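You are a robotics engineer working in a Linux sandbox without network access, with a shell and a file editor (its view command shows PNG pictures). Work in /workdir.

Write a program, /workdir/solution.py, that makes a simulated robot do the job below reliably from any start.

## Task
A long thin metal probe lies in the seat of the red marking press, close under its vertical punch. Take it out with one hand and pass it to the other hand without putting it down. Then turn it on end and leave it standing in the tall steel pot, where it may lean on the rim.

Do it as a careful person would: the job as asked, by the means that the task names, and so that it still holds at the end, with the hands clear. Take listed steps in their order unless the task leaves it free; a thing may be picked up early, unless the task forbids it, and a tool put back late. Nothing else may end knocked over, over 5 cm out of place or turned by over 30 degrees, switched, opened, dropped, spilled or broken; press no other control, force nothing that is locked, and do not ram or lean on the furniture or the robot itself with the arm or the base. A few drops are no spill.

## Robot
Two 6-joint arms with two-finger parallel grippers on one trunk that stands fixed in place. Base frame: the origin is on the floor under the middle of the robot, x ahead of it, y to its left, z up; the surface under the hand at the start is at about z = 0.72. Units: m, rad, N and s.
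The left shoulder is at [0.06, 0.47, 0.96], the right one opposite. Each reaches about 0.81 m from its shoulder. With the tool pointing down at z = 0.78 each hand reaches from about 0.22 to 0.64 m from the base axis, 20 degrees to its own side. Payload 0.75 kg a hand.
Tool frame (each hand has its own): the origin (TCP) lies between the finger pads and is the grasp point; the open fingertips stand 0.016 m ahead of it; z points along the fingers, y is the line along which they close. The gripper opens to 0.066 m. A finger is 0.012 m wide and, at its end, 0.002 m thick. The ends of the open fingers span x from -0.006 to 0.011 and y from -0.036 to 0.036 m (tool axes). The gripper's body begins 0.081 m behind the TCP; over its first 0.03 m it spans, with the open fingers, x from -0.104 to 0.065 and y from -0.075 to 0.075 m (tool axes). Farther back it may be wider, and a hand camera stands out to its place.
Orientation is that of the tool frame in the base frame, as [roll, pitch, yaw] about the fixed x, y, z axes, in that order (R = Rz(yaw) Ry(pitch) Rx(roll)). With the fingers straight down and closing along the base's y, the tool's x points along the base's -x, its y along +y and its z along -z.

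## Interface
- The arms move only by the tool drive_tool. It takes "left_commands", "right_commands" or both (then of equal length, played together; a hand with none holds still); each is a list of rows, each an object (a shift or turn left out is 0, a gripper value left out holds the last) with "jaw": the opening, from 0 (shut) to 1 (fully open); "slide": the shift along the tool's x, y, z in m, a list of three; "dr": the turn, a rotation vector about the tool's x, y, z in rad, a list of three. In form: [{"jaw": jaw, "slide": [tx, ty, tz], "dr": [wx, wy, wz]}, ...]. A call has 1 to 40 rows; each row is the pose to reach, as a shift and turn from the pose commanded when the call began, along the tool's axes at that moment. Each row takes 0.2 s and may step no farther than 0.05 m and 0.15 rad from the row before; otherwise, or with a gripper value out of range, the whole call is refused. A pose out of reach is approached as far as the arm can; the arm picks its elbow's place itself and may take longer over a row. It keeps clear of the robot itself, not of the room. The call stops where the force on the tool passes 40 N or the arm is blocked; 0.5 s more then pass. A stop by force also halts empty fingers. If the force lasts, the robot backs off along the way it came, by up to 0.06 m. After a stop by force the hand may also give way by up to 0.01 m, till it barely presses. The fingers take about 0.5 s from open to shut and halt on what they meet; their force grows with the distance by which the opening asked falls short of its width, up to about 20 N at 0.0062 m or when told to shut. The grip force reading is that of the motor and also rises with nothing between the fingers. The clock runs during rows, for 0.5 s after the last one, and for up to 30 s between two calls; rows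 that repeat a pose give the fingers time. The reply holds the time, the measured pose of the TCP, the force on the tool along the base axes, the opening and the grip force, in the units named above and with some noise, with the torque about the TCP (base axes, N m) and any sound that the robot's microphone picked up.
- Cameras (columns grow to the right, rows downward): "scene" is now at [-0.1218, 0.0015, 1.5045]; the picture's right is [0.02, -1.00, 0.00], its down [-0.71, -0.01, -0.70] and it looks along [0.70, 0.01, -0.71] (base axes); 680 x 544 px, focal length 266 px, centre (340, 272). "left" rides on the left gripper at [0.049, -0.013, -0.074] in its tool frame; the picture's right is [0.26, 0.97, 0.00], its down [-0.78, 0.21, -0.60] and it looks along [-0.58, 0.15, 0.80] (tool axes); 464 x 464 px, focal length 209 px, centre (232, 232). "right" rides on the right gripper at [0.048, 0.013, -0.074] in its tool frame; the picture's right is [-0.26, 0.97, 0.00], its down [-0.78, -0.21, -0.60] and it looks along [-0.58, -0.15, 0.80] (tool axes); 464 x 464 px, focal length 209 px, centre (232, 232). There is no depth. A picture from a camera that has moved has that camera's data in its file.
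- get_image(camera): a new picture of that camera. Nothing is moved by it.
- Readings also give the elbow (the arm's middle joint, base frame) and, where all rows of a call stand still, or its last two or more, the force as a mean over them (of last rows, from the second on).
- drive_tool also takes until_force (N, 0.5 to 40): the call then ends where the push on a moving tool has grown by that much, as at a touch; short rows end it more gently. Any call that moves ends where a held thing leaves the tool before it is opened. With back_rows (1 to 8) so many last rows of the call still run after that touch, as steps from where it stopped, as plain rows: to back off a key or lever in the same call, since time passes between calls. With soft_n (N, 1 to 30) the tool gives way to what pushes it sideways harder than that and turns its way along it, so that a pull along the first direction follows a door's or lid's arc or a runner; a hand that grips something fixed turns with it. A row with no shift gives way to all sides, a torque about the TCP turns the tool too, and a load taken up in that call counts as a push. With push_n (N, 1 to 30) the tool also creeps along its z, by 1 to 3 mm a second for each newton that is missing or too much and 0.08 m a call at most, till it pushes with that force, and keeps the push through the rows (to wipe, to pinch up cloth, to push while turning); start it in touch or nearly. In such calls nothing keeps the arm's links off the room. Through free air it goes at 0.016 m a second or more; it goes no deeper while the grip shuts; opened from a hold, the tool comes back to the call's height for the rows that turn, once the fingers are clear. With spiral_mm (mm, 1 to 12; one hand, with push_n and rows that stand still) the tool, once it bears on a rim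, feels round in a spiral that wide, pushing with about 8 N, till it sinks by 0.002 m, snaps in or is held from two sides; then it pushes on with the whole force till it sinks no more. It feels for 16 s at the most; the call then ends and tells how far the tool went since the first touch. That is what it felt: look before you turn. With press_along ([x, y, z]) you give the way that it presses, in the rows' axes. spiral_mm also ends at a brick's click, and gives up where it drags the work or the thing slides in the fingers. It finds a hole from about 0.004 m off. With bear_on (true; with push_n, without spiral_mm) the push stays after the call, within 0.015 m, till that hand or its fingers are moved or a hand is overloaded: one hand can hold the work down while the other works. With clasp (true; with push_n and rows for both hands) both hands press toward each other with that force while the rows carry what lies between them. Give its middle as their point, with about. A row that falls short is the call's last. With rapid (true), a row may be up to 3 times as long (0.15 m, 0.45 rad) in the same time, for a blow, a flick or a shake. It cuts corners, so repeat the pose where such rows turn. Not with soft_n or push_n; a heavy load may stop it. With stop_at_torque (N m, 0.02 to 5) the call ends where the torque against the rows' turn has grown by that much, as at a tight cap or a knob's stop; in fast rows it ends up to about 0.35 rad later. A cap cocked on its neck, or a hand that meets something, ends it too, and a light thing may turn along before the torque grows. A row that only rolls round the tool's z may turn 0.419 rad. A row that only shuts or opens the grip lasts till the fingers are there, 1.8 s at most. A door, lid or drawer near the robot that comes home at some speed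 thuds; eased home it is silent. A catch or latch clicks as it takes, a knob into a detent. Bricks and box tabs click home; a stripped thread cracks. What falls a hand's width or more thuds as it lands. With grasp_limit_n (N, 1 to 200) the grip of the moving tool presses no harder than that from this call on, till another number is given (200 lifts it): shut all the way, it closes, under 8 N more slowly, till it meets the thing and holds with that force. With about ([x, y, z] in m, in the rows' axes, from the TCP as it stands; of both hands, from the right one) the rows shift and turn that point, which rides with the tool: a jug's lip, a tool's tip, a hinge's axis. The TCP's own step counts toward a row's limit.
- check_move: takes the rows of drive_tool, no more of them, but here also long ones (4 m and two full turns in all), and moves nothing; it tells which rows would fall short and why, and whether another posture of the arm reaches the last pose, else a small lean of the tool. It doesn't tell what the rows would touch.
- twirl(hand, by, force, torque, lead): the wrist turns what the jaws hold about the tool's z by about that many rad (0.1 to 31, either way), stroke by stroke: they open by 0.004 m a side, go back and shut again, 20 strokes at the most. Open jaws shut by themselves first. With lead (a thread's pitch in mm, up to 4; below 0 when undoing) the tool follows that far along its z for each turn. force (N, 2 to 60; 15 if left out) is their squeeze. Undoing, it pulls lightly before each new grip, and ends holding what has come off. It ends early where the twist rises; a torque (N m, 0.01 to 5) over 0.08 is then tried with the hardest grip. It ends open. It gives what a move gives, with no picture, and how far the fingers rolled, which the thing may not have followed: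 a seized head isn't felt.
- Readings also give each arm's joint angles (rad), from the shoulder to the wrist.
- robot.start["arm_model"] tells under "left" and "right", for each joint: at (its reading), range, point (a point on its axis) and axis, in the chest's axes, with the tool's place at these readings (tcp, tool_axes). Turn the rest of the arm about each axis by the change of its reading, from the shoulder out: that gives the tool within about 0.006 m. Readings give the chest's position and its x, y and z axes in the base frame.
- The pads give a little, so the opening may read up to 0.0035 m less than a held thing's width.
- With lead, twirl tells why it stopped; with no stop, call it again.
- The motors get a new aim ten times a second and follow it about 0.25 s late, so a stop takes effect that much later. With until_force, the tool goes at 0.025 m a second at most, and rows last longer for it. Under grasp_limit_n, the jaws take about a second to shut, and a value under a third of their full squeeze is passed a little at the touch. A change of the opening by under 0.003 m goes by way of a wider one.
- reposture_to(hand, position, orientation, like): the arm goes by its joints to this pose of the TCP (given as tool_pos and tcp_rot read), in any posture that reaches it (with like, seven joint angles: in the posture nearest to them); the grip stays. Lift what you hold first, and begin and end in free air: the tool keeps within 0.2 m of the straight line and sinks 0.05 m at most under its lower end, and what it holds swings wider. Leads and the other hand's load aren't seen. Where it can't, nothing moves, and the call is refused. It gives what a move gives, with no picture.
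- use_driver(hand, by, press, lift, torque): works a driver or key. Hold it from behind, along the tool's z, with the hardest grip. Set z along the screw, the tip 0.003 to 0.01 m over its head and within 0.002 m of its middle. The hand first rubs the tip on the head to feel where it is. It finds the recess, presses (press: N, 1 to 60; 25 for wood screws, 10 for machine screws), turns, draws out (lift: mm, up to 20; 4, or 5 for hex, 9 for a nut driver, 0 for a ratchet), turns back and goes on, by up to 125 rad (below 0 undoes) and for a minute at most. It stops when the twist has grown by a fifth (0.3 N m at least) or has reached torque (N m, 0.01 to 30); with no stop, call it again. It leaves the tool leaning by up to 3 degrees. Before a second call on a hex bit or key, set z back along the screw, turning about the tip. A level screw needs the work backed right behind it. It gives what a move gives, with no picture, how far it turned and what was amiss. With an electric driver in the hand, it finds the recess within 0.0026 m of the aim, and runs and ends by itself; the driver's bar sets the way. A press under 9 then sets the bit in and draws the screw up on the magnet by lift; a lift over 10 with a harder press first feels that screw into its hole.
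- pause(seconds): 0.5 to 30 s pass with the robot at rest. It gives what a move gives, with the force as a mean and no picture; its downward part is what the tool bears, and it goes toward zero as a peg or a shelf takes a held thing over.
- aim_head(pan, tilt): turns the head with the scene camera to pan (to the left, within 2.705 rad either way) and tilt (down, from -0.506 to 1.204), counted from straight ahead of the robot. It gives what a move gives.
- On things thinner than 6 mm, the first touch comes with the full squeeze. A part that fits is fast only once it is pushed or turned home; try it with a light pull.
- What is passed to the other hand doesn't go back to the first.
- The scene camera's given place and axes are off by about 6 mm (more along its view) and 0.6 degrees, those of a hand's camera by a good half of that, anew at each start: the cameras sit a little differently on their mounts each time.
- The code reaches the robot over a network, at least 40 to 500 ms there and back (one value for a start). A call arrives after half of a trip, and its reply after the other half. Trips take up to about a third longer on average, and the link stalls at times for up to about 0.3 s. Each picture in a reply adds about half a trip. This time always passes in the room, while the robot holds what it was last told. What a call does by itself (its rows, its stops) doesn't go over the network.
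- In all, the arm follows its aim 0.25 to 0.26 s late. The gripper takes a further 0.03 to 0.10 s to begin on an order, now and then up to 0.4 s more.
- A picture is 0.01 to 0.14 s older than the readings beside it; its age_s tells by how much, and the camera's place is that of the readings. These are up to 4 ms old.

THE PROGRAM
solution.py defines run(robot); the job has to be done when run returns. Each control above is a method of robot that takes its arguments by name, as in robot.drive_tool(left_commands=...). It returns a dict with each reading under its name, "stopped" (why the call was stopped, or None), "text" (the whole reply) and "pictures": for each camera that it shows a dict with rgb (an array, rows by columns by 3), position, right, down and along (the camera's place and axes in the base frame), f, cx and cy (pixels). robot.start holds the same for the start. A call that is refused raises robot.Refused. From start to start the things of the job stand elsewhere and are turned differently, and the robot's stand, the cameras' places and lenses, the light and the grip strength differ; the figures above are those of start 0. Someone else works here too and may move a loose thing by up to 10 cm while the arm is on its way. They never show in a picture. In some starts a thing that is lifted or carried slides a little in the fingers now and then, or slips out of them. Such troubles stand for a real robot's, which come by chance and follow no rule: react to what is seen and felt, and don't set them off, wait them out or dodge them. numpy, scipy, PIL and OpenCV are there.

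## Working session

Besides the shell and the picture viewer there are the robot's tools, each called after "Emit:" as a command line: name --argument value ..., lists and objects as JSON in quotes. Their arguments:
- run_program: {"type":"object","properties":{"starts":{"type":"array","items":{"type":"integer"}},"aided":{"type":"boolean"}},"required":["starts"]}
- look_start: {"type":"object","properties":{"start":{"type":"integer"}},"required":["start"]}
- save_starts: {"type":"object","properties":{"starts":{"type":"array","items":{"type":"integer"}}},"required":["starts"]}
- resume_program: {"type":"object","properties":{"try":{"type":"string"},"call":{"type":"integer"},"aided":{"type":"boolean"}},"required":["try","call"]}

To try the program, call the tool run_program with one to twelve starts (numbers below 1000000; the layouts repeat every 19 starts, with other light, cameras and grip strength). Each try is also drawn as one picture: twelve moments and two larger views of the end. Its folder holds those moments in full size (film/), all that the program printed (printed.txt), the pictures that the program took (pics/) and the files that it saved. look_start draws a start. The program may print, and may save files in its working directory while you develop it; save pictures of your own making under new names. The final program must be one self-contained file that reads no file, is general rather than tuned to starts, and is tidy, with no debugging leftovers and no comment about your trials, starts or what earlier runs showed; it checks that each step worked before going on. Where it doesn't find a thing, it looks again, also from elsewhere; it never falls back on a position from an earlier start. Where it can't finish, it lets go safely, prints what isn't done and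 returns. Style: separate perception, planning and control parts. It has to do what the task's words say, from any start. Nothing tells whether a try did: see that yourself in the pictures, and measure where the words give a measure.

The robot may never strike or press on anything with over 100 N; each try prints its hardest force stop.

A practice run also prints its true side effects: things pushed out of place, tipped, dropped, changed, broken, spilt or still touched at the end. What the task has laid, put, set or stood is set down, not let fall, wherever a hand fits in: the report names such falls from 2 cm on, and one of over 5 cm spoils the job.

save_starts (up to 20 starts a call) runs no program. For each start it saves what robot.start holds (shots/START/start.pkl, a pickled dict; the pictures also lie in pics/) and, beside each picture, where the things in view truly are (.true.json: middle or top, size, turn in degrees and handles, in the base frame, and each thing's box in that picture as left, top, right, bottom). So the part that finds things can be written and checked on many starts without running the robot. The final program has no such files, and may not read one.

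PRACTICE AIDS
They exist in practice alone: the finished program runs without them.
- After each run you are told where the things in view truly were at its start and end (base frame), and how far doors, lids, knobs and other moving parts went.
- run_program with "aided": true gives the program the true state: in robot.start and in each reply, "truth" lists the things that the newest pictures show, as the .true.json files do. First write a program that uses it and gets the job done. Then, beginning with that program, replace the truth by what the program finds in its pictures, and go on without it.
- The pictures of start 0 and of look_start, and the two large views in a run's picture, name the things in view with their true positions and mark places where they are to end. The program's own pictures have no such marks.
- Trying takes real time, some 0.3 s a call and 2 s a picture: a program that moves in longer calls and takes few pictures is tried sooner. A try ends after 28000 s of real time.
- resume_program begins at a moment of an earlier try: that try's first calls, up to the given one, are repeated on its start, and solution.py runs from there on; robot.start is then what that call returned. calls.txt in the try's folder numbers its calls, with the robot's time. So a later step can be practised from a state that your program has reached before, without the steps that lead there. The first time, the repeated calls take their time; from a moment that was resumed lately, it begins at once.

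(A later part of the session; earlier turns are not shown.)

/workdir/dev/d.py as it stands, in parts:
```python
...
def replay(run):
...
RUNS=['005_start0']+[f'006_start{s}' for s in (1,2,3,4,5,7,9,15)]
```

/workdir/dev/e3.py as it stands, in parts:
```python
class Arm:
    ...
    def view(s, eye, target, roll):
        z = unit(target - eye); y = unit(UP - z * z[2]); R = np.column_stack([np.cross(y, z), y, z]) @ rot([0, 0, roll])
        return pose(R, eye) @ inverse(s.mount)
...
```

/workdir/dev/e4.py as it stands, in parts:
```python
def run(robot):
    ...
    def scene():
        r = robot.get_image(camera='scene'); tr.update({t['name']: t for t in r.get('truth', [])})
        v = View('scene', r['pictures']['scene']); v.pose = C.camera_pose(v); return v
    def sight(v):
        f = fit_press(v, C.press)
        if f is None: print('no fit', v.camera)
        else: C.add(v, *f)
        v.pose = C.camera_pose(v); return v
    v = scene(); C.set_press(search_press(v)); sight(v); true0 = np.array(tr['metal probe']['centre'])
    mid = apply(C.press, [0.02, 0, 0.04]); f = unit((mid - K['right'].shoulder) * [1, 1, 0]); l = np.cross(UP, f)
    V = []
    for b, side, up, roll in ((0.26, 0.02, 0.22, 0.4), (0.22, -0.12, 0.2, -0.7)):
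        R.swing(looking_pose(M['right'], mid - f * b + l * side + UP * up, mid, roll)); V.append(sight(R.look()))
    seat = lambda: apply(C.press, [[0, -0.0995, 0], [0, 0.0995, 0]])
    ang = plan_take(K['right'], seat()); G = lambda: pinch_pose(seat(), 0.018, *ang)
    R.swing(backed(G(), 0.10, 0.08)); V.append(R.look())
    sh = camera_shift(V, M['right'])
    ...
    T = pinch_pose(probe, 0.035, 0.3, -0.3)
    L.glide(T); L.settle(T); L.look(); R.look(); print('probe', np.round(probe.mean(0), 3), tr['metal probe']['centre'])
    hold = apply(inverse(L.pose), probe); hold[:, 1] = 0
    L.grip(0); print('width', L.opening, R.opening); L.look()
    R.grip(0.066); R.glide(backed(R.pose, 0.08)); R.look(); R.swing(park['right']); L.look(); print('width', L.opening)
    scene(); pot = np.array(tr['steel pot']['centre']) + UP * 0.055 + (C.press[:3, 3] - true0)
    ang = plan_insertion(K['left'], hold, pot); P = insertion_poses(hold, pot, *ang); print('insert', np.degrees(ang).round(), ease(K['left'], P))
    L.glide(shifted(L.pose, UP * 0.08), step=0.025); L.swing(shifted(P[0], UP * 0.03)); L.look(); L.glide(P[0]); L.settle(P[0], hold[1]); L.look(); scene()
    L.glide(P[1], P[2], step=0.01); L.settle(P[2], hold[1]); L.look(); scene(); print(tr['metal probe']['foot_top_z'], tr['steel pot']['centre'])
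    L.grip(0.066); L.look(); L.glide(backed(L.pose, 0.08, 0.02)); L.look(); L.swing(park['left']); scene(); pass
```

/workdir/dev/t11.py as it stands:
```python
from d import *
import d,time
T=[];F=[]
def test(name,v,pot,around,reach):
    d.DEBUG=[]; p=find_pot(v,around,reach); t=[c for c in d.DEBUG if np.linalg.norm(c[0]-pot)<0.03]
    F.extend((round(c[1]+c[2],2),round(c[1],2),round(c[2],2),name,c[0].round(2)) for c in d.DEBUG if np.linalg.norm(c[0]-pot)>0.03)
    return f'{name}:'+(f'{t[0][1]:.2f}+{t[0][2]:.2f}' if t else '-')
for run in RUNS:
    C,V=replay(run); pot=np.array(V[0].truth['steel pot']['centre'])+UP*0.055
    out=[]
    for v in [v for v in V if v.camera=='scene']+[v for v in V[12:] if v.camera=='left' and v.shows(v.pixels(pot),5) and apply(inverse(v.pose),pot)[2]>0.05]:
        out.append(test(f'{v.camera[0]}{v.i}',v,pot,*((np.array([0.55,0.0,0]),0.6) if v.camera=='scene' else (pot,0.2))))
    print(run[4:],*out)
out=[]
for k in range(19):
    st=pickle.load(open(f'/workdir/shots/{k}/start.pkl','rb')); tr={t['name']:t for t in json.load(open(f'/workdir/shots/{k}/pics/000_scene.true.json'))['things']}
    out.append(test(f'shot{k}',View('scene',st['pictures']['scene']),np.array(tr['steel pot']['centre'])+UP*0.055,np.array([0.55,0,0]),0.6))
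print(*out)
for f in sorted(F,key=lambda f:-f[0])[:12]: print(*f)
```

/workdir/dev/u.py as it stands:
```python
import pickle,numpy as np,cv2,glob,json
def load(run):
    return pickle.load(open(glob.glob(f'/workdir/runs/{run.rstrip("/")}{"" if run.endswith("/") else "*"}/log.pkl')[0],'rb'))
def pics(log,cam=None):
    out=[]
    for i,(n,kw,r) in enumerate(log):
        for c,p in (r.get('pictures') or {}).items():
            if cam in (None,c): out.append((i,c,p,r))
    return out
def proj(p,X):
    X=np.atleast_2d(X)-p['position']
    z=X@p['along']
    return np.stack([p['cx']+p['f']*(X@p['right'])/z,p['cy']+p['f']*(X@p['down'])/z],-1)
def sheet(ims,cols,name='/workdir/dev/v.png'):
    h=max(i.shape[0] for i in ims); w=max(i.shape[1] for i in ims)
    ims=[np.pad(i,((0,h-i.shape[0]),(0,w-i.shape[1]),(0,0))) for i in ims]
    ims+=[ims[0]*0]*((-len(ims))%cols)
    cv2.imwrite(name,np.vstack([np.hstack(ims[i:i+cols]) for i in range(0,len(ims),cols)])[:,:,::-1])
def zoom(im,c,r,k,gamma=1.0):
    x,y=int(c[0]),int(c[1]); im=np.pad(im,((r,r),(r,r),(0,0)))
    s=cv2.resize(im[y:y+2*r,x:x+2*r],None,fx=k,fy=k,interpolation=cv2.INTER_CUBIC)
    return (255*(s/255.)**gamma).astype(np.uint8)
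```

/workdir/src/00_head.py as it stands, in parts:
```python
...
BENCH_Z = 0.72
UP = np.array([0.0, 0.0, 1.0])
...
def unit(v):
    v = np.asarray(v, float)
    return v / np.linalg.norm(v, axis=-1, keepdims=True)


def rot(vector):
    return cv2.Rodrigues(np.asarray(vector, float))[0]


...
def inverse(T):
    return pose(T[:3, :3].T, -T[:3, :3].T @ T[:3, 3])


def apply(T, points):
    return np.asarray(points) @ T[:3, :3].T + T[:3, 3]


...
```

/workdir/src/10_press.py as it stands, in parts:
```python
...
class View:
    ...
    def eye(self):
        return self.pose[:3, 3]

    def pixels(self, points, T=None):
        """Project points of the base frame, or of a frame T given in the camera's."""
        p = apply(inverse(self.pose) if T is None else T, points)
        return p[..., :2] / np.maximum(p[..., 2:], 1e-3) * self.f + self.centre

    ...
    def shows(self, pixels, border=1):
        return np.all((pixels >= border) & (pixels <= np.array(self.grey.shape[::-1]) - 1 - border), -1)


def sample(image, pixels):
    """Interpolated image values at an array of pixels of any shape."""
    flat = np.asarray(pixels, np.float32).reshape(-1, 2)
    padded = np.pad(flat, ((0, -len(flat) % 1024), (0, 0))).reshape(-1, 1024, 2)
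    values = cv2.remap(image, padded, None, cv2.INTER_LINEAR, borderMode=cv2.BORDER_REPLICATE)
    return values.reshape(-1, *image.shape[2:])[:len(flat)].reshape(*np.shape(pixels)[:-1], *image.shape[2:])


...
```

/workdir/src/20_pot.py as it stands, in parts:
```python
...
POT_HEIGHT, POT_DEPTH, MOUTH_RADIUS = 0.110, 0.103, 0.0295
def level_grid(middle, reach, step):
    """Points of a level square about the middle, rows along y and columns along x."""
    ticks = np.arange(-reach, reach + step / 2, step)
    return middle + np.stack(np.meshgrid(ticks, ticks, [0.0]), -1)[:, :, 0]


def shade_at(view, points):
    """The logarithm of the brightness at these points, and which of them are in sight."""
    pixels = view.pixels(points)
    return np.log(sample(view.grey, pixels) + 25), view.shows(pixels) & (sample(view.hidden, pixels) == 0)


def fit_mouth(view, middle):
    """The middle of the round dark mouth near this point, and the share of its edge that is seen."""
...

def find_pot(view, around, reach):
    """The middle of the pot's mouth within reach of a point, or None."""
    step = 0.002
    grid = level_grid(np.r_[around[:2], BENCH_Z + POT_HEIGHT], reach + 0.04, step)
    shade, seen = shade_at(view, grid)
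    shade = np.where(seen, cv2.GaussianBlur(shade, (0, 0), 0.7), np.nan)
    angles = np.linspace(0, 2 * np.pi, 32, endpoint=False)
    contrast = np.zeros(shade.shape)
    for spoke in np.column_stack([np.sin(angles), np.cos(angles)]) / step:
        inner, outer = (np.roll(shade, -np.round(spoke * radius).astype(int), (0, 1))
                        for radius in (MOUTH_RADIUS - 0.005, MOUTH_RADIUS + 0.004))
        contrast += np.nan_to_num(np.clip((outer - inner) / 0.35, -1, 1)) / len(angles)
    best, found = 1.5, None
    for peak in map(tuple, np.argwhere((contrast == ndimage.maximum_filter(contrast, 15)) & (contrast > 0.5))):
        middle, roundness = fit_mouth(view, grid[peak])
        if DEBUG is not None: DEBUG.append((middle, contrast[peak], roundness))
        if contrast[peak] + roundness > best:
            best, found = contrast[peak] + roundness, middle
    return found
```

View /workdir/dev/v.png

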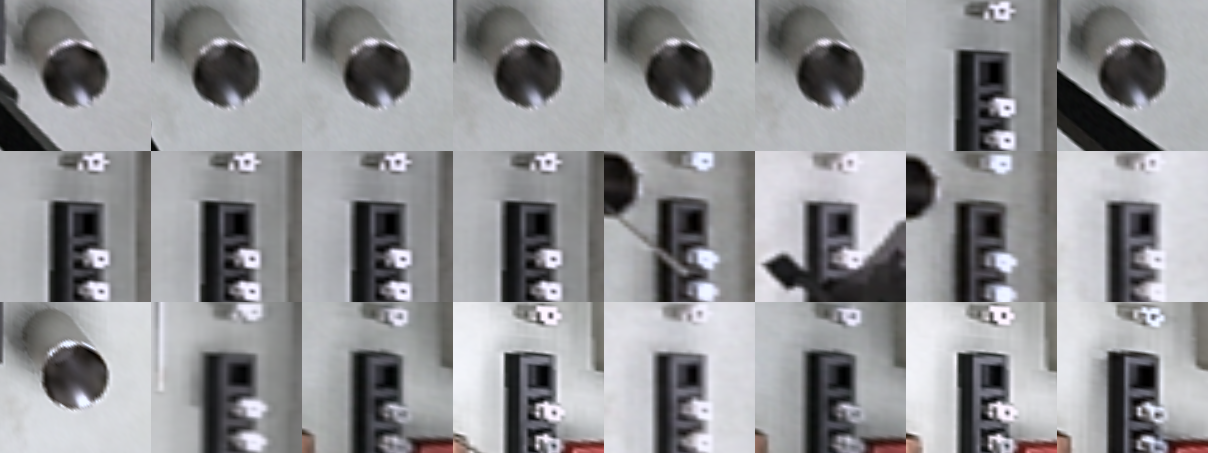

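```bash
cd /workdir && python - <<'EOF'
p='/workdir/src/20_pot.py'; s=open(p).read()
a=s.index("def find_pot")
s=s[:a]+'''def find_pot(view, around, reach):
    """The middle of the pot's mouth within reach of a point, or None."""
    step = 0.002
    grid = level_grid(np.r_[around[:2], BENCH_Z + POT_HEIGHT], reach + 0.04, step)
    shade, seen = shade_at(view, grid)
    shade = np.where(seen, cv2.GaussianBlur(shade, (0, 0), 0.7), np.nan)
    angles = np.linspace(0, 2 * np.pi, 32, endpoint=False)
    contrast = np.zeros(shade.shape)
    for spoke in np.column_stack([np.sin(angles), np.cos(angles)]) / step:
        inner, outer = (np.roll(shade, -np.round(spoke * radius).astype(int), (0, 1))
                        for radius in (MOUTH_RADIUS - 0.005, MOUTH_RADIUS + 0.004))
        contrast += np.nan_to_num(np.tanh((outer - inner) / 0.4)) / len(angles)
    best, found = 2.25, None
    for peak in map(tuple, np.argwhere((contrast == ndimage.maximum_filter(contrast, 15)) & (contrast > 0.5))):
        middle, roundness = fit_mouth(view, grid[peak])
        distance = np.where(np.isnan(shade), np.inf, np.linalg.norm(grid - middle, axis=-1))
        inside, outside = shade[distance < 0.025], shade[(distance > 0.034) & (distance < 0.045)]
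        if roundness > 0.6 and len(inside) and len(outside):
            darkness = np.percentile(outside, 30) - np.percentile(inside, 85)
            score = contrast[peak] + roundness + np.clip(darkness, 0, 1)
            if DEBUG is not None: DEBUG.append((middle, score, roundness))
            if score > best:
                best, found = score, middle
    return found


'''
open(p,'w').write(s)
p='/workdir/dev/t11.py'; s=open(p).read()
s=s.replace("round(c[1]+c[2],2),","").replace("{t[0][1]:.2f}+{t[0][2]:.2f}","{t[0][1]:.2f}")
open(p,'w').write(s)
EOF
cd dev; python t11.py
```

```text
start0 s4:2.90 s35:2.88 s54:- s64:2.95 s67:2.96 s73:2.88 l38:2.83 l58:2.11 l63:2.25 l66:2.97 l69:2.61 l71:2.97
start1 s4:2.73 s35:2.70 s52:2.73 s63:2.82 s67:2.92 s73:2.87 l56:- l62:- l66:1.18 l69:- l71:-
start2 s4:2.90 s37:2.82 s52:2.63 s59:2.80 s62:2.71 s68:2.78 l39:1.20 l41:1.47 l56:2.08 l58:2.29 l61:2.93 l64:2.44 l66:2.99
start3 s4:2.95 s36:2.96 s52:- l38:-
start4 s5:2.70 s36:2.70 s54:2.32 s65:2.62 s70:2.70 s77:2.65 l39:1.34 l41:- l58:2.28 l64:2.45 l69:2.95 l72:2.79 l74:2.90
start5 s5:2.96 s37:2.95 s53:2.38 s60:2.86 s63:1.91 s69:2.96 l57:2.16 l59:2.53 l62:2.91 l65:2.93 l67:2.94
start7 s4:2.71 s37:2.70 s54:2.36 s65:2.82 s69:2.96 s75:2.77 l40:1.21 l42:1.51 l58:1.54 l64:1.53 l68:2.61 l71:2.67 l73:-
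start9 s4:2.74 s35:2.77 s52:2.41 s59:2.78 s62:- s68:2.89 l37:1.36 l39:1.30 l56:2.57 l58:2.63 l61:2.78 l64:2.32 l66:2.96
start15 s4:2.73 s37:2.74 s54:2.53 s61:2.76 s65:2.82 s72:2.76 l40:1.30 l42:1.61 l58:2.01 l60:2.26 l64:2.95 l67:2.71 l69:2.97
shot0:2.91 shot1:2.79 shot2:2.90 shot3:- shot4:2.64 shot5:2.84 shot6:- shot7:2.72 shot8:2.44 shot9:2.75 shot10:2.88 shot11:2.78 shot12:2.74 shot13:2.89 shot14:2.80 shot15:2.88 shot16:2.89 shot17:2.91 shot18:2.77
2.41 0.82 shot6 [1.19 0.1  0.83]
2.38 0.93 shot1 [0.24 0.61 0.83]
2.35 0.85 s52 [1.2  0.52 0.83]
2.35 0.86 s73 [1.2  0.52 0.83]
2.32 0.82 s67 [1.2  0.52 0.83]
2.29 0.78 s4 [1.19 0.52 0.83]
2.28 0.78 s35 [1.2  0.52 0.83]
2.28 0.78 s63 [1.2  0.52 0.83]
2.28 0.71 s53 [1.19 0.51 0.83]
2.27 0.71 s63 [1.19 0.51 0.83]
2.27 0.71 s69 [1.19 0.51 0.83]
2.25 0.69 s5 [1.19 0.51 0.83]
```

```bash
cd /workdir && python - <<'EOF'
p='/workdir/src/20_pot.py'; s=open(p).read()
s=s.replace("best, found = 2.25, None","best, found = 2.5 if view.camera == \"scene\" else 1.9, None").replace("            if DEBUG is not None: DEBUG.append((middle, score, roundness))\n","")
open(p,'w').write(s)
EOF
cat > src/30_probe.py <<'EOF'
# ---- The probe. It is given as its two ends: first the one that is, or is to be, in the fingers.

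PROBE_LENGTH, PROBE_RADIUS = 0.199, 0.002


class Trace:
    """A thin rod followed through a picture, from a start point to its free end."""

    STEP, CELL = 0.002, 0.0005

    def __init__(self, view, start, end, beyond, offset, slope):
        """Try all lines that leave the start within the offset and the expected line within the slope."""
        self.view, along = view, unit(end - start)
        across = unit(np.cross(along, start - view.eye))
        lengths = np.arange(0, np.linalg.norm(end - start) + beyond, self.STEP)
        half = int((offset + slope * lengths[-1] + 0.02) / self.CELL)
        sides = np.arange(-half, half + 1) * self.CELL
        shade, seen = shade_at(view, start + lengths[:, None, None] * along + sides[:, None] * across)
        evidence = self.thinness(shade, seen)
        rows = np.arange(len(lengths), dtype=np.float32)[:, None]
        columns = half + np.arange(-int(offset / self.CELL), int(offset / self.CELL) + 1, dtype=np.float32)
        self.score = -np.inf
        for tilt in np.linspace(-slope, slope, 2 * int(slope * lengths[-1] / 0.0007) + 3):
            places = (columns + rows * (tilt * self.STEP / self.CELL)).astype(np.float32)
            sums = np.cumsum(cv2.remap(evidence, places, rows + 0 * places, cv2.INTER_LINEAR), axis=0)
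            last, column = np.unravel_index(sums.argmax(), sums.shape)
            if sums[last, column] > self.score:
                self.score, line, self.last = sums[last, column], places[:, column], last
        line = line + self.centring(shade, line[:self.last + 1])
        points = start + lengths[:, None] * along + ((line - half) * self.CELL)[:, None] * across
        self.ends = points[[0, self.last]]
        self.length = lengths[self.last]
        self.clarity = self.score / (self.last + 1)
        tail = points[self.last:self.last + 5]
        self.end_seen = len(tail) == 5 and shade_at(view, tail)[1].all()

    @staticmethod
    def thinness(shade, seen):
        """Up to 1 where something as thin as the probe stands out from both its sides, down to -1."""
        ridges = cv2.blur(shade, (2, 2))
        kernel = np.ones((1, 15), np.uint8)
        ridges = cv2.morphologyEx(ridges, cv2.MORPH_CLOSE, kernel) - cv2.morphologyEx(ridges, cv2.MORPH_OPEN, kernel)
        ridges = cv2.blur(ridges, (7, 1))
        level = max(0.03, 2.5 * np.median(ridges[seen])) if seen.any() else 1
        return np.where(seen, (ridges - level) / (ridges + level), -0.05).astype(np.float32)

    @staticmethod
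    def centring(shade, line):
        """The shift in cells that puts the line midway between the rod's two edges."""
        cells = np.arange(-12, 12.1, 0.5)
        places = np.stack(np.broadcast_arrays(line[:, None] + cells, np.arange(len(line))[:, None]), -1)
        edges = np.sqrt(np.abs(np.gradient(sample(shade, places), axis=1))).mean(0)
        return cells[8 + np.argmax((edges[:-16] * edges[16:])[10:-10]) + 10]

    def equations(self):
        """Normals of the plane that holds the rod and of the one across it that holds its end."""
        rays = self.ends - self.view.eye
        flat = unit(np.cross(*rays))
        return flat, unit(np.cross(flat, rays[1]))


def triangulate(traces, expected):
    """The probe that agrees best with the traces of its second end, and the worst misfit."""
    rows, goals = [], []
    for trace in traces:
        flat, cross = trace.equations()
        for share, normal in [(0.3, flat), (1.0, flat)] + [(1.0, cross)] * trace.end_seen:
            rows.append(np.r_[(1 - share) * normal, share * normal])
            goals.append(normal @ trace.view.eye)
    weight = 0.04
    ends = np.linalg.lstsq(np.vstack([rows, weight * np.eye(6)]), np.r_[goals, weight * expected.ravel()], rcond=None)[0]
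    misfit = np.abs(np.array(rows) @ ends - goals).max()
    return np.array([ends[3:] + PROBE_LENGTH * unit(ends[:3] - ends[3:]), ends[3:]]), misfit


EOF
sed -i '/^PROBE_LENGTH = 0.199/d' src/40_plan.py
cd dev && cat > t13.py <<'EOF'
from d import *
import time
ims=[]
def draw(v,tr,k=2,r=110):
    p=v.pixels(tr.ends); c=p.mean(0).round(); im=zoom(np.clip(v.rgb,0,255).astype(np.uint8),c,r,k).copy()
    for q,col in zip(p,((0,255,255),(255,0,255))): cv2.circle(im,tuple(((q-c+r+0.5)*k-0.5).round().astype(int)),3,col,1)
    ims.append(im)
for run in RUNS:
    C,V=replay(run); seat=apply(C.press,[[0,-0.0995,0],[0,0.0995,0]])
    out=[]
    for v in (V[3],V[7]):
        t=Trace(v,apply(C.press,(0,-0.052,0)),seat[0],0.04,0.005,0.06); out.append(f'seat {np.round(apply(inverse(C.press),t.ends[1])*1e3)} {t.clarity:.2f}')
    draw(v,t)
    hold=apply(inverse(V[8].tool['right']),seat); hold[:,1]=0
    T=[]
    for v in V[13:16]:
        P=apply(v.tool['right'],hold); t0=time.time(); t=Trace(v,P[0]+0.04*unit(P[1]-P[0]),P[1],0.06 if len(T)<2 else 0.03,0.025,0.25); T.append(t); draw(v,t); out.append(f'| {t.length:.3f} {t.clarity:.2f} {int(t.end_seen)}')
    E,m=triangulate(T[:2],P); E3,m3=triangulate(T,P); tr=V[14].truth['metal probe']
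    print(run[4:],*out,'| shift',np.round((E-P)*1e3).ravel(),f'{m*1e3:.1f}','3v',np.round((E3-E)*1e3)[1],f'{m3*1e3:.1f}','dz',round((E[1,2]-E[0,2])*1e3),'true span',round((np.diff(tr['foot_top_z'])[0]-0.004)*1e3),round(time.time()-t0,2))
sheet(ims[:16],4); sheet(ims[16:],4,'/workdir/dev/v2.png')
EOF
python t13.py
```

```text
Traceback (most recent call last):
  File "/workdir/dev/t13.py", line 18, in <module>
    E,m=triangulate(T[:2],P); E3,m3=triangulate(T,P); tr=V[14].truth['metal probe']
        ~~~~~~~~~~~^^^^^^^^^
  File "<string>", line 557, in triangulate
TypeError: can't multiply sequence by non-int of type 'numpy.bool'
```

View /workdir/dev/v.png

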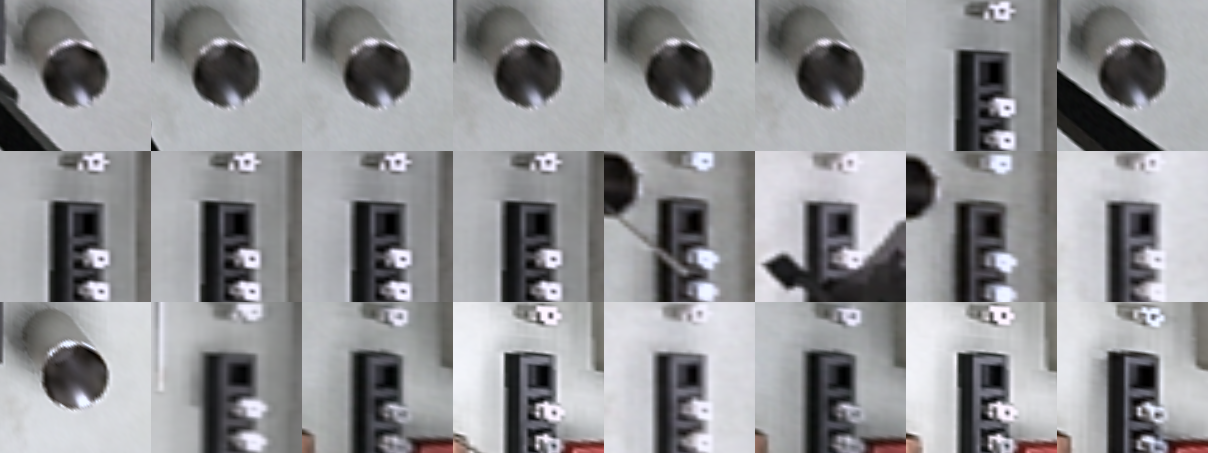

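```bash
cd /workdir && sed -i 's/self.end_seen = len(tail) == 5 and shade_at(view, tail)\[1\].all()/self.end_seen = len(tail) == 5 and bool(shade_at(view, tail)[1].all())/' src/30_probe.py && cd dev && python t13.py
```

```text
start0 seat [   2. -102.    0.] 0.88 seat [   2. -102.    0.] 0.88 | 0.168 0.87 1 | 0.168 0.87 1 | 0.162 0.84 1 | shift [ 2.  5. -5.  1.  5. -4.] 0.2 3v [-0. -3. -1.] 0.7 dz 2 true span 4 0.02
start1 seat [   2. -102.    0.] 0.89 seat [   2. -102.    0.] 0.87 | 0.162 0.84 1 | 0.160 0.81 1 | 0.160 0.78 1 | shift [ 1.  0.  1.  3.  0. -3.] 0.5 3v [-0.  0.  0.] 0.5 dz -3 true span 3 0.02
start2 seat [   2. -102.    0.] 0.89 seat [   2. -100.    1.] 0.91 | 0.164 0.75 1 | 0.164 0.74 1 | 0.164 0.66 1 | shift [ 0.  5. -3.  2.  5.  0.] 0.6 3v [ 0. -0. -0.] 0.8 dz 3 true span 4 0.02
start3 seat [   1. -100.   -0.] 0.91 seat [   1. -100.   -0.] 0.91 | 0.164 0.87 1 | 0.172 0.84 1 | 0.168 0.86 1 | shift [-6. 11.  7. -5. 11.  2.] 0.5 3v [-0. -2. -1.] 0.9 dz -2 true span 3 0.02
start4 seat [   2. -102.   -0.] 0.91 seat [   1. -106.   -0.] 0.84 | 0.166 0.81 1 | 0.162 0.86 1 | 0.188 0.71 0 | shift [3. 7. 5. 5. 7. 2.] 0.9 3v [ 0. -1. -1.] 0.9 dz -3 true span 2 0.02
start5 seat [   2. -102.    0.] 0.92 seat [   0. -102.    0.] 0.91 | 0.182 0.76 1 | 0.186 0.80 1 | 0.188 0.70 0 | shift [ -1.   1.  -7.  -3.   0. -24.] 0.7 3v [-0.  0.  0.] 0.7 dz -15 true span 15 0.02
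start7 seat [   1. -100.   -0.] 0.93 seat [   0. -102.   -0.] 0.91 | 0.158 0.82 1 | 0.166 0.86 1 | 0.158 0.84 1 | shift [-0.  0.  1. -3.  0. -2.] 1.1 3v [ 0. -3. -2.] 1.5 dz -5 true span 6 0.02
start9 seat [   1. -102.    0.] 0.91 seat [   1. -102.    0.] 0.92 | 0.156 0.89 1 | 0.156 0.89 1 | 0.188 0.72 0 | shift [2. 1. 4. 3. 1. 3.] 1.3 3v [ 0. -1. -1.] 1.4 dz -3 true span 2 0.02
start15 seat [   1. -102.    0.] 0.90 seat [   1. -102.    0.] 0.91 | 0.160 0.92 1 | 0.154 0.93 1 | 0.182 0.79 0 | shift [4. 6. 3. 5. 6. 5.] 0.3 3v [ 1. -2. -1.] 1.2 dz 2 true span 4 0.02
```

View /workdir/dev/v.png

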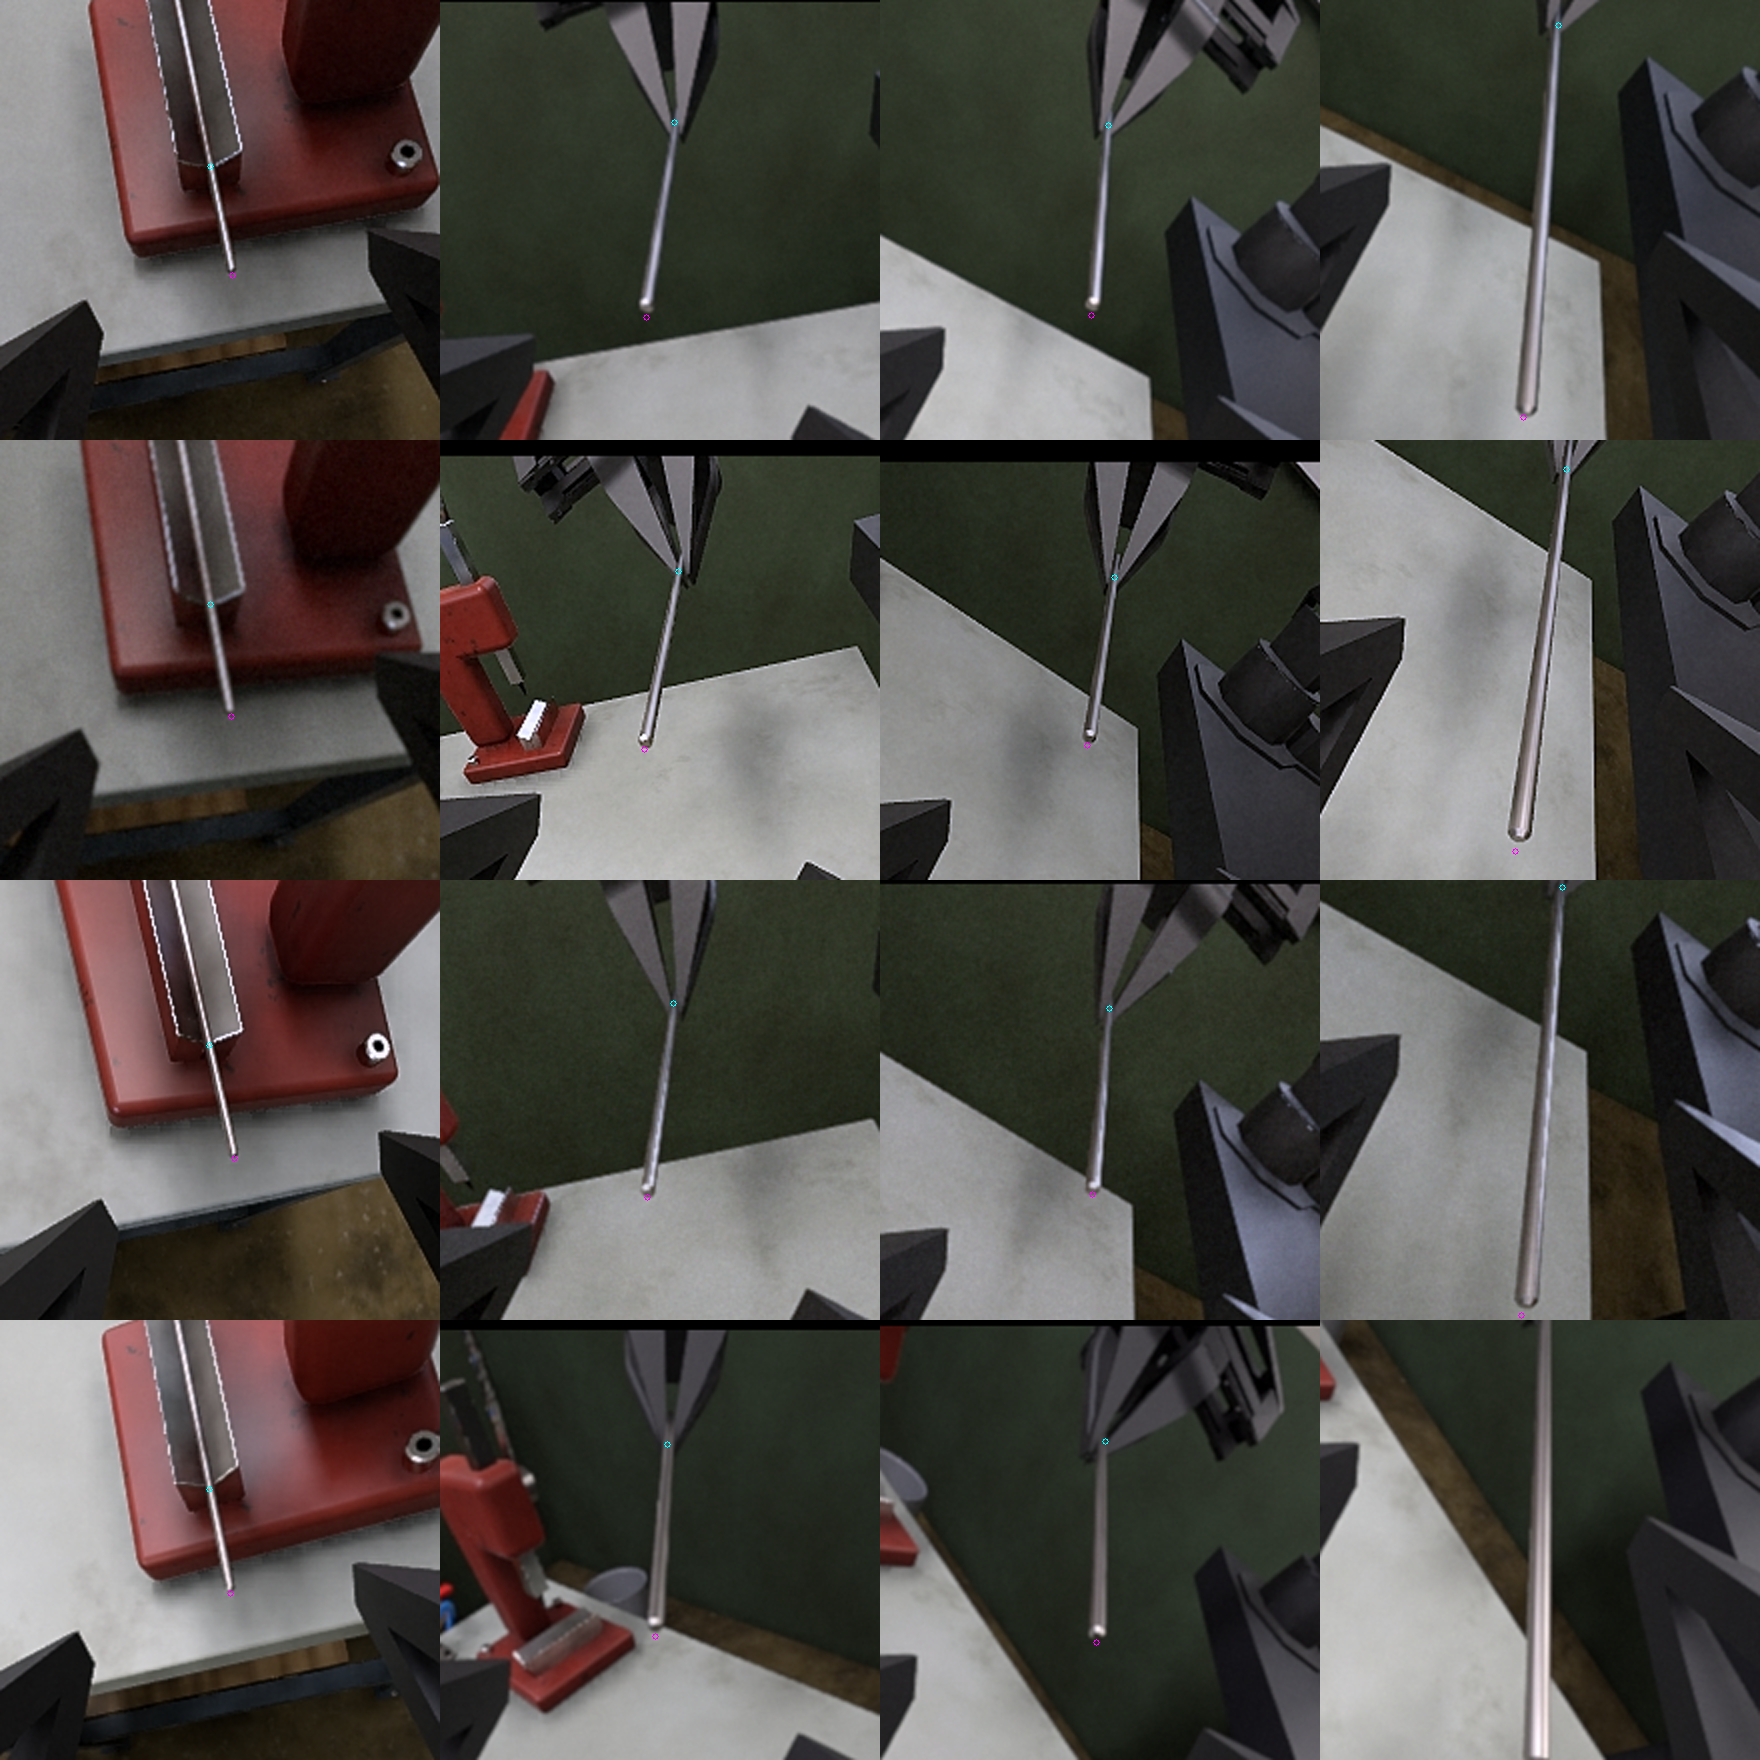

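```bash
cd /workdir/dev && cat > t14.py <<'EOF'
from d import *
C,V=replay('006_start5'); ims=[]
for v in V:
    if v.i in (49,52,53,57,69):
        G=level_grid(np.array([0.42,0.04,0.722]),0.22,0.001)
        ims.append(np.clip(sample(v.rgb,v.pixels(G)),0,255).astype(np.uint8)*v.shows(v.pixels(G))[...,None])
sheet(ims,3)
EOF
python t14.py
```

```text
(no output)
```

View /workdir/dev/v.png

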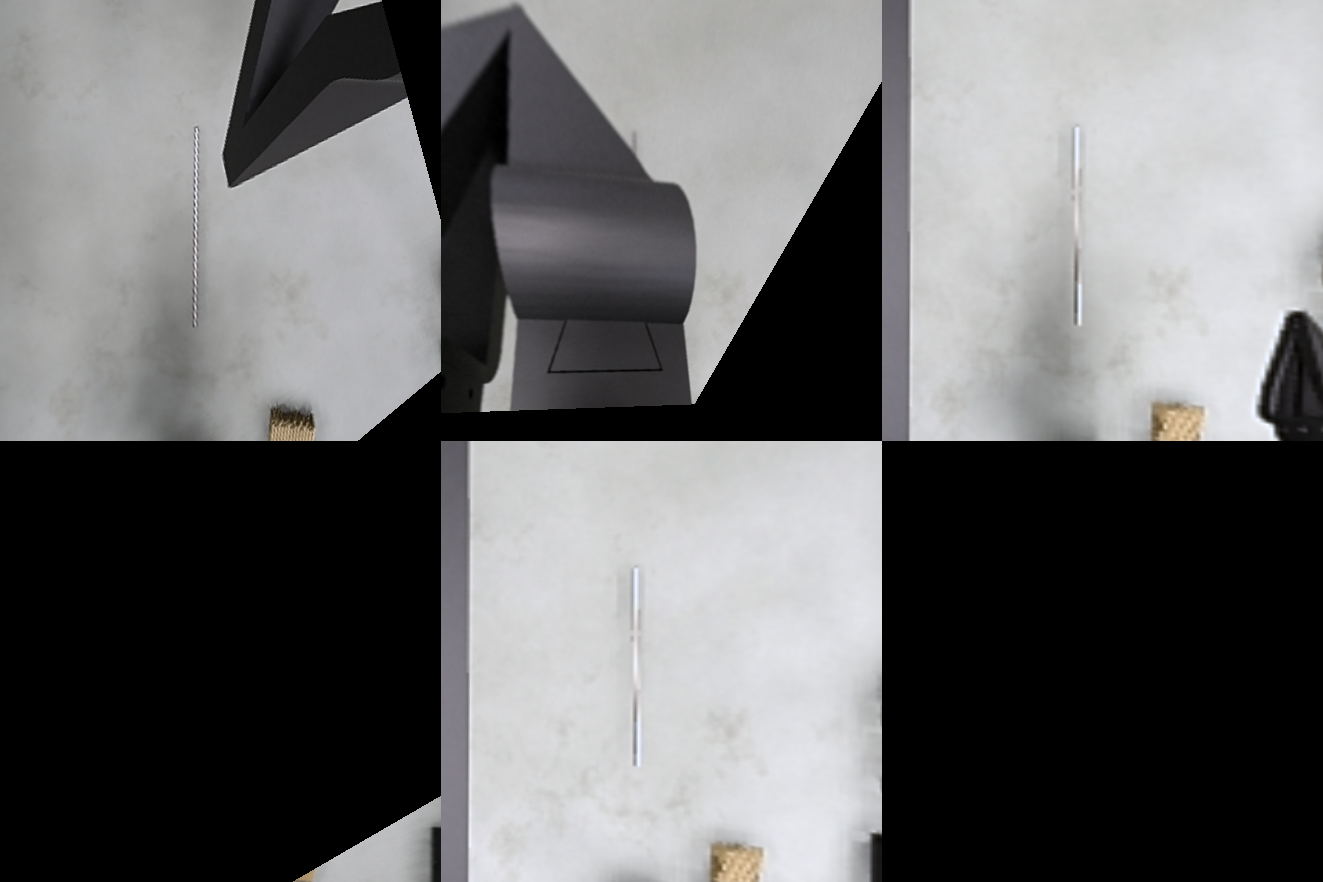

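```bash
cd /workdir && cat > src/30_probe.py <<'EOF'
# ---- The probe. It is given by its two ends; when it is held, the one in the fingers comes first.

PROBE_LENGTH, PROBE_RADIUS = 0.199, 0.002


def thinness(shade, seen, cell):
    """Above 0 where something as thin as the probe stands out from both its sides along the rows."""
    width = 2 * round(PROBE_RADIUS / cell) - 1
    kernel = np.ones((1, 2 * width + 3), np.uint8)
    shade = cv2.blur(shade, (1, 3))
    ridges = cv2.morphologyEx(shade, cv2.MORPH_CLOSE, kernel) - cv2.morphologyEx(shade, cv2.MORPH_OPEN, kernel)
    ridges = cv2.blur(ridges, (width, 1))
    level = max(0.045, 3.5 * np.median(ridges[seen])) if seen.any() else 1
    return np.where(seen, (ridges - level) / (ridges + level), -0.05).astype(np.float32)


class Trace:
    """A thin rod followed through a picture, from a start point to its free end."""

    STEP, CELL = 0.002, 0.0005

    def __init__(self, view, start, end, beyond, offset, slope):
        """Try all lines that pass the start within the offset and head for the end within the slope."""
        self.eye, along = view.eye, unit(end - start)
        across = unit(np.cross(along, start - view.eye))
        lengths = np.arange(0, np.linalg.norm(end - start) + beyond, self.STEP)
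        half = int((offset + slope * lengths[-1] + 0.02) / self.CELL)
        sides = np.arange(-half, half + 1) * self.CELL
        shade, seen = shade_at(view, start + lengths[:, None, None] * along + sides[:, None] * across)
        score, line, last = self.best_line(thinness(shade, seen, self.CELL), offset, slope)
        line = line + self.centring(shade, line[:last + 1])
        points = start + lengths[:, None] * along + ((line - half) * self.CELL)[:, None] * across
        facing = abs(unit(points[last] - view.eye) @ along)
        overhang = self.STEP + PROBE_RADIUS * facing / np.sqrt(1.05 - facing ** 2)
        self.ends = np.array([points[0], points[last] - overhang * unit(points[-1] - points[0])])
        self.length, self.clarity = lengths[last] - overhang, score / (last + 1)
        self.end_seen = last + 5 <= len(points) and bool(shade_at(view, points[last:last + 5])[1].all())

    def best_line(self, evidence, offset, slope):
        """The line that gathers most evidence: that sum, its column in each row, and its last row."""
        rows = np.arange(len(evidence), dtype=np.float32)[:, None]
        columns = evidence.shape[1] // 2 + np.arange(-int(offset / self.CELL), int(offset / self.CELL) + 1)
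        drift = slope * len(rows) * self.STEP / self.CELL
        best = (-np.inf,)
        for shift in np.linspace(-drift, drift, 2 * int(drift / 1.5) + 3):
            places = (columns + rows * shift / len(rows)).astype(np.float32)
            sums = np.cumsum(cv2.remap(evidence, places, rows + 0 * places, cv2.INTER_LINEAR), axis=0)
            last, column = np.unravel_index(sums.argmax(), sums.shape)
            if sums[last, column] > best[0]:
                best = sums[last, column], places[:, column], last
        return best

    def centring(self, shade, line):
        """The shift in columns that puts the line midway between the rod's two edges."""
        shifts, radius = np.arange(-3, 3.1, 0.5), PROBE_RADIUS / self.CELL
        edges = np.sqrt(np.abs(np.gradient(shade, axis=1)))
        left, right = (sample(edges, np.stack(np.broadcast_arrays(
            line[:, None] + shifts + side, np.arange(len(line))[:, None]), -1)).mean(0) for side in (-radius, radius))
        return shifts[np.argmax(left * right)]

    def is_clear(self, least_length):
        return self.clarity > 0.3 and self.length > least_length and self.end_seen

    def planes(self):
        """Normals of the plane of sight that holds the rod, and of the one across it at its end."""
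        rays = self.ends - self.eye
        flat = unit(np.cross(*rays))
        return flat, unit(np.cross(flat, rays[1]))


def triangulate(traces, expected):
    """The probe that agrees with the traces toward its second end, or None if they disagree."""
    rows, goals = [], []
    for trace in traces:
        flat, cross = trace.planes()
        for share, normal in (0.3, flat), (1.0, flat), (1.0, cross):
            rows.append(np.r_[(1 - share) * normal, share * normal])
            goals.append(normal @ trace.eye)
    trust = 0.04
    ends = np.linalg.lstsq(np.vstack([rows, trust * np.eye(6)]), np.r_[goals, trust * expected.ravel()], rcond=None)[0]
    if np.abs(np.array(rows) @ ends - goals).max() > 0.003:
        return None
    return np.array([ends[3:] + PROBE_LENGTH * unit(ends[:3] - ends[3:]), ends[3:]])


def find_seated_probe(view, press):
    """Where along the seat the probe's right end lies, or None."""
    start, end = apply(press, [(0, -0.052, 0), (0, -PROBE_LENGTH / 2, 0)])
    trace = Trace(view, start, end, beyond=0.06, offset=0.005, slope=0.08)
    return -0.052 - trace.length if trace.is_clear(0.028) else None


def find_held_probe(views, expected):
    """The probe that one hand holds out, from two pictures of the other hand, or None."""
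    start = expected[0] + 0.25 * (expected[1] - expected[0])
    traces = [Trace(view, start, expected[1], beyond=0.07, offset=0.025, slope=0.4) for view in views]
    return triangulate(traces, expected) if all(trace.is_clear(0.08) for trace in traces) else None


def find_own_probe(view, expected, pinch):
    """The probe as it has turned about the pinch of the hand that looks, or None."""
    trace = Trace(view, pinch + 0.025 * unit(expected[1] - pinch), expected[1], beyond=0.12, offset=0.005, slope=0.06)
    ray, arm = unit(trace.ends[1] - view.eye), pinch - view.eye
    room = np.sum((expected[1] - pinch) ** 2) - arm @ arm + (ray @ arm) ** 2
    if not trace.is_clear(0.05) or room < 0:
        return None
    tip = view.eye + ray * (ray @ arm + np.sqrt(room))
    return np.array([tip + PROBE_LENGTH * unit(pinch - tip), tip])


def sees_standing_probe(view, pot):
    """Whether the probe's upper part leans out of the pot to any side."""
    for heading in np.radians(np.arange(0, 360, 15)):
        out = rot(UP * heading)[:, 0] * (MOUTH_RADIUS - PROBE_RADIUS)
        foot = pot - 0.8 * out - UP * POT_DEPTH
        along = unit(pot + out - foot)
        trace = Trace(view, foot + 0.125 * along, foot + PROBE_LENGTH * along, beyond=0.03, offset=0.008, slope=0.15)
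        if trace.is_clear(0.06) and trace.length < 0.09 and trace.clarity > 0.4:
            return True
    return False


def search_lying_probe(view, around, reach):
    """Thin straight things of the probe's length that lie alone on the bench, the likeliest first."""
    step, found = 0.002, []
    square = level_grid(np.zeros(3), reach + PROBE_LENGTH / 2, step)
    rows = int(PROBE_LENGTH / step)
    for angle in np.radians(np.arange(0, 180, 1.5)):
        R = rot(UP * angle)
        grid = np.r_[around[:2], BENCH_Z + PROBE_RADIUS] + square @ R.T
        evidence = thinness(*shade_at(view, grid), step)
        body, stub = cv2.blur(evidence, (1, rows)), cv2.blur(evidence, (3, 15))
        beside = np.max([np.roll(body, side * gap, 1) for side in (-1, 1) for gap in range(5, 12, 2)], axis=0)
        beyond = (np.roll(stub, rows // 2 + 12, 0) + np.roll(stub, -rows // 2 - 12, 0)) / 2
        score = np.where(np.linalg.norm(square, axis=-1) < reach, body - np.maximum(beside, beyond), 0)
        peak = np.unravel_index(score.argmax(), score.shape)
        found.append((score[peak], grid[peak] + np.outer((-0.5, 0.5), R[:, 1] * PROBE_LENGTH)))
    probes = []
    for score, probe in sorted(found, key=lambda item: -item[0]):
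        if score > 0.45 and all(np.linalg.norm(probe.mean(0) - other.mean(0)) > 0.05 for other in probes):
            probes.append(probe)
    return probes[:3]


def find_lying_probe(views, expected):
    """The probe at rest, from two close pictures, or None if the thing has another length."""
    tips = []
    for ends in expected[::-1], expected:
        start = ends[0] + 0.25 * (ends[1] - ends[0])
        traces = [Trace(view, start, ends[1], beyond=0.06, offset=0.025, slope=0.15) for view in views]
        probe = triangulate(traces, ends) if all(trace.is_clear(0.1) for trace in traces) else None
        if probe is None:
            return None
        tips.append(probe[1])
    return np.array(tips) if abs(np.linalg.norm(tips[1] - tips[0]) - PROBE_LENGTH) < 0.015 else None


EOF
cd dev && cat > t15.py <<'EOF'
from d import *
import time
for run in RUNS:
    C,V=replay(run); seat=apply(C.press,[[0,-0.0995,0],[0,0.0995,0]])
    out=[f'{(find_seated_probe(v,C.press) or 0)*1e3:.0f}' for v in (V[1],V[2],V[3],V[7])]
    hold=apply(inverse(V[8].tool['right']),seat); hold[:,1]=0
    P=apply(V[14].tool['right'],hold); E=find_held_probe(V[13:15],P); out+=['held',np.round((E-P)*1e3)[1]]
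    H=apply(inverse(V[15].tool['left']),E[::-1]); H[:,1]=0; d=unit(H[1]-H[0]); pin=H[0]+d*((np.array([0,0,0.005])-H[0])@d); out+=['pinch',np.round(pin*1e3)]
    for v in [v for v in V[19:] if v.camera=='left'][:3]:
        X=apply(v.tool['left'],H); O=find_own_probe(v,X,apply(v.tool['left'],pin)); out.append(None if O is None else np.round((apply(inverse(v.tool['left']),O)-H)[1]*1e3))
    v=V[-1]; pot=find_pot(v,np.array([0.5,0.1,0]),0.4)
    if pot is not None: out+=['stands',sees_standing_probe(v,pot),sees_standing_probe(V[0],pot)]
    print(run[4:],*out)
C,V=replay('006_start5')
for v in V:
    if v.i in (5,49,53,69):
        t=time.time(); r=search_lying_probe(v,np.array([0.45,0,0]),0.4); print(v.i,[p.round(3).tolist() for p in r],round(time.time()-t,1))
print(find_lying_probe([v for v in V if v.i in (49,69)],r[0]))
EOF
python t15.py
```

```text
start0 0 -97 -97 -99 held [ 1.  1. -2.] pinch [-0.  0.  5.] [ 1. -1. -0.] [-2. -0.  0.] [ 1.  0. -0.] stands True True
start1 0 -98 -97 -97 held [ 4. -5. -2.] pinch [6. 0. 3.] [-1.  1.  0.] [-4.  1.  1.] [-4.  0.  1.] stands True True
start2 0 -97 -100 -98 held [2. 0. 0.] pinch [3. 0. 4.] [-3. -0.  1.] [-5. -2.  1.] [-5. -2.  1.] stands True True
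start3 -97 -99 -97 -97 held [-5.  6.  3.] pinch [3. 0. 4.] [-2. -0.  1.]
start4 0 -96 -99 -99 held [6. 3. 2.] pinch [8. 0. 3.] [-4. -1.  1.] [-10.  -1.   3.] None stands True True
start5 0 -98 -99 -99 held [ -2.  -5. -24.] pinch [-17.   0.  12.] None None None stands True True
start7 0 -98 -97 -97 held [-3. -6. -2.] pinch [0. 0. 5.] [-2. -2.  1.] [-4. -3.  1.] [-4. -3.  1.] stands True True
start9 0 -96 -100 -99 held [ 3. -4.  3.] pinch [7. 0. 3.] [-3. -2.  1.] [-4. -4.  1.] [-7. -3.  2.] stands True True
start15 0 -97 -97 -99 held [4. 0. 5.] pinch [8. 0. 3.] [-2. -1.  1.] [-5. -2.  1.] None stands True True
5 [[[0.779, -0.317, 0.722], [0.58, -0.322, 0.722]], [[0.225, -0.315, 0.722], [0.225, -0.116, 0.722]], [[0.81, -0.08, 0.722], [0.804, -0.279, 0.722]]] 3.0
49 [[[0.398, -0.048, 0.722], [0.393, 0.151, 0.722]], [[0.403, 0.012, 0.722], [0.382, 0.21, 0.722]], [[0.379, 0.283, 0.722], [0.323, 0.473, 0.722]]] 2.7
53 [[[0.395, -0.055, 0.722], [0.395, 0.144, 0.722]], [[0.751, -0.319, 0.722], [0.552, -0.319, 0.722]], [[0.812, 0.095, 0.722], [0.796, -0.104, 0.722]]] 2.8
69 [[[0.395, -0.053, 0.722], [0.395, 0.146, 0.722]], [[0.789, -0.319, 0.722], [0.59, -0.319, 0.722]], [[0.812, 0.095, 0.722], [0.796, -0.104, 0.722]]] 2.8
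[[ 0.395 -0.051  0.72 ]
 [ 0.394  0.143  0.722]]
```

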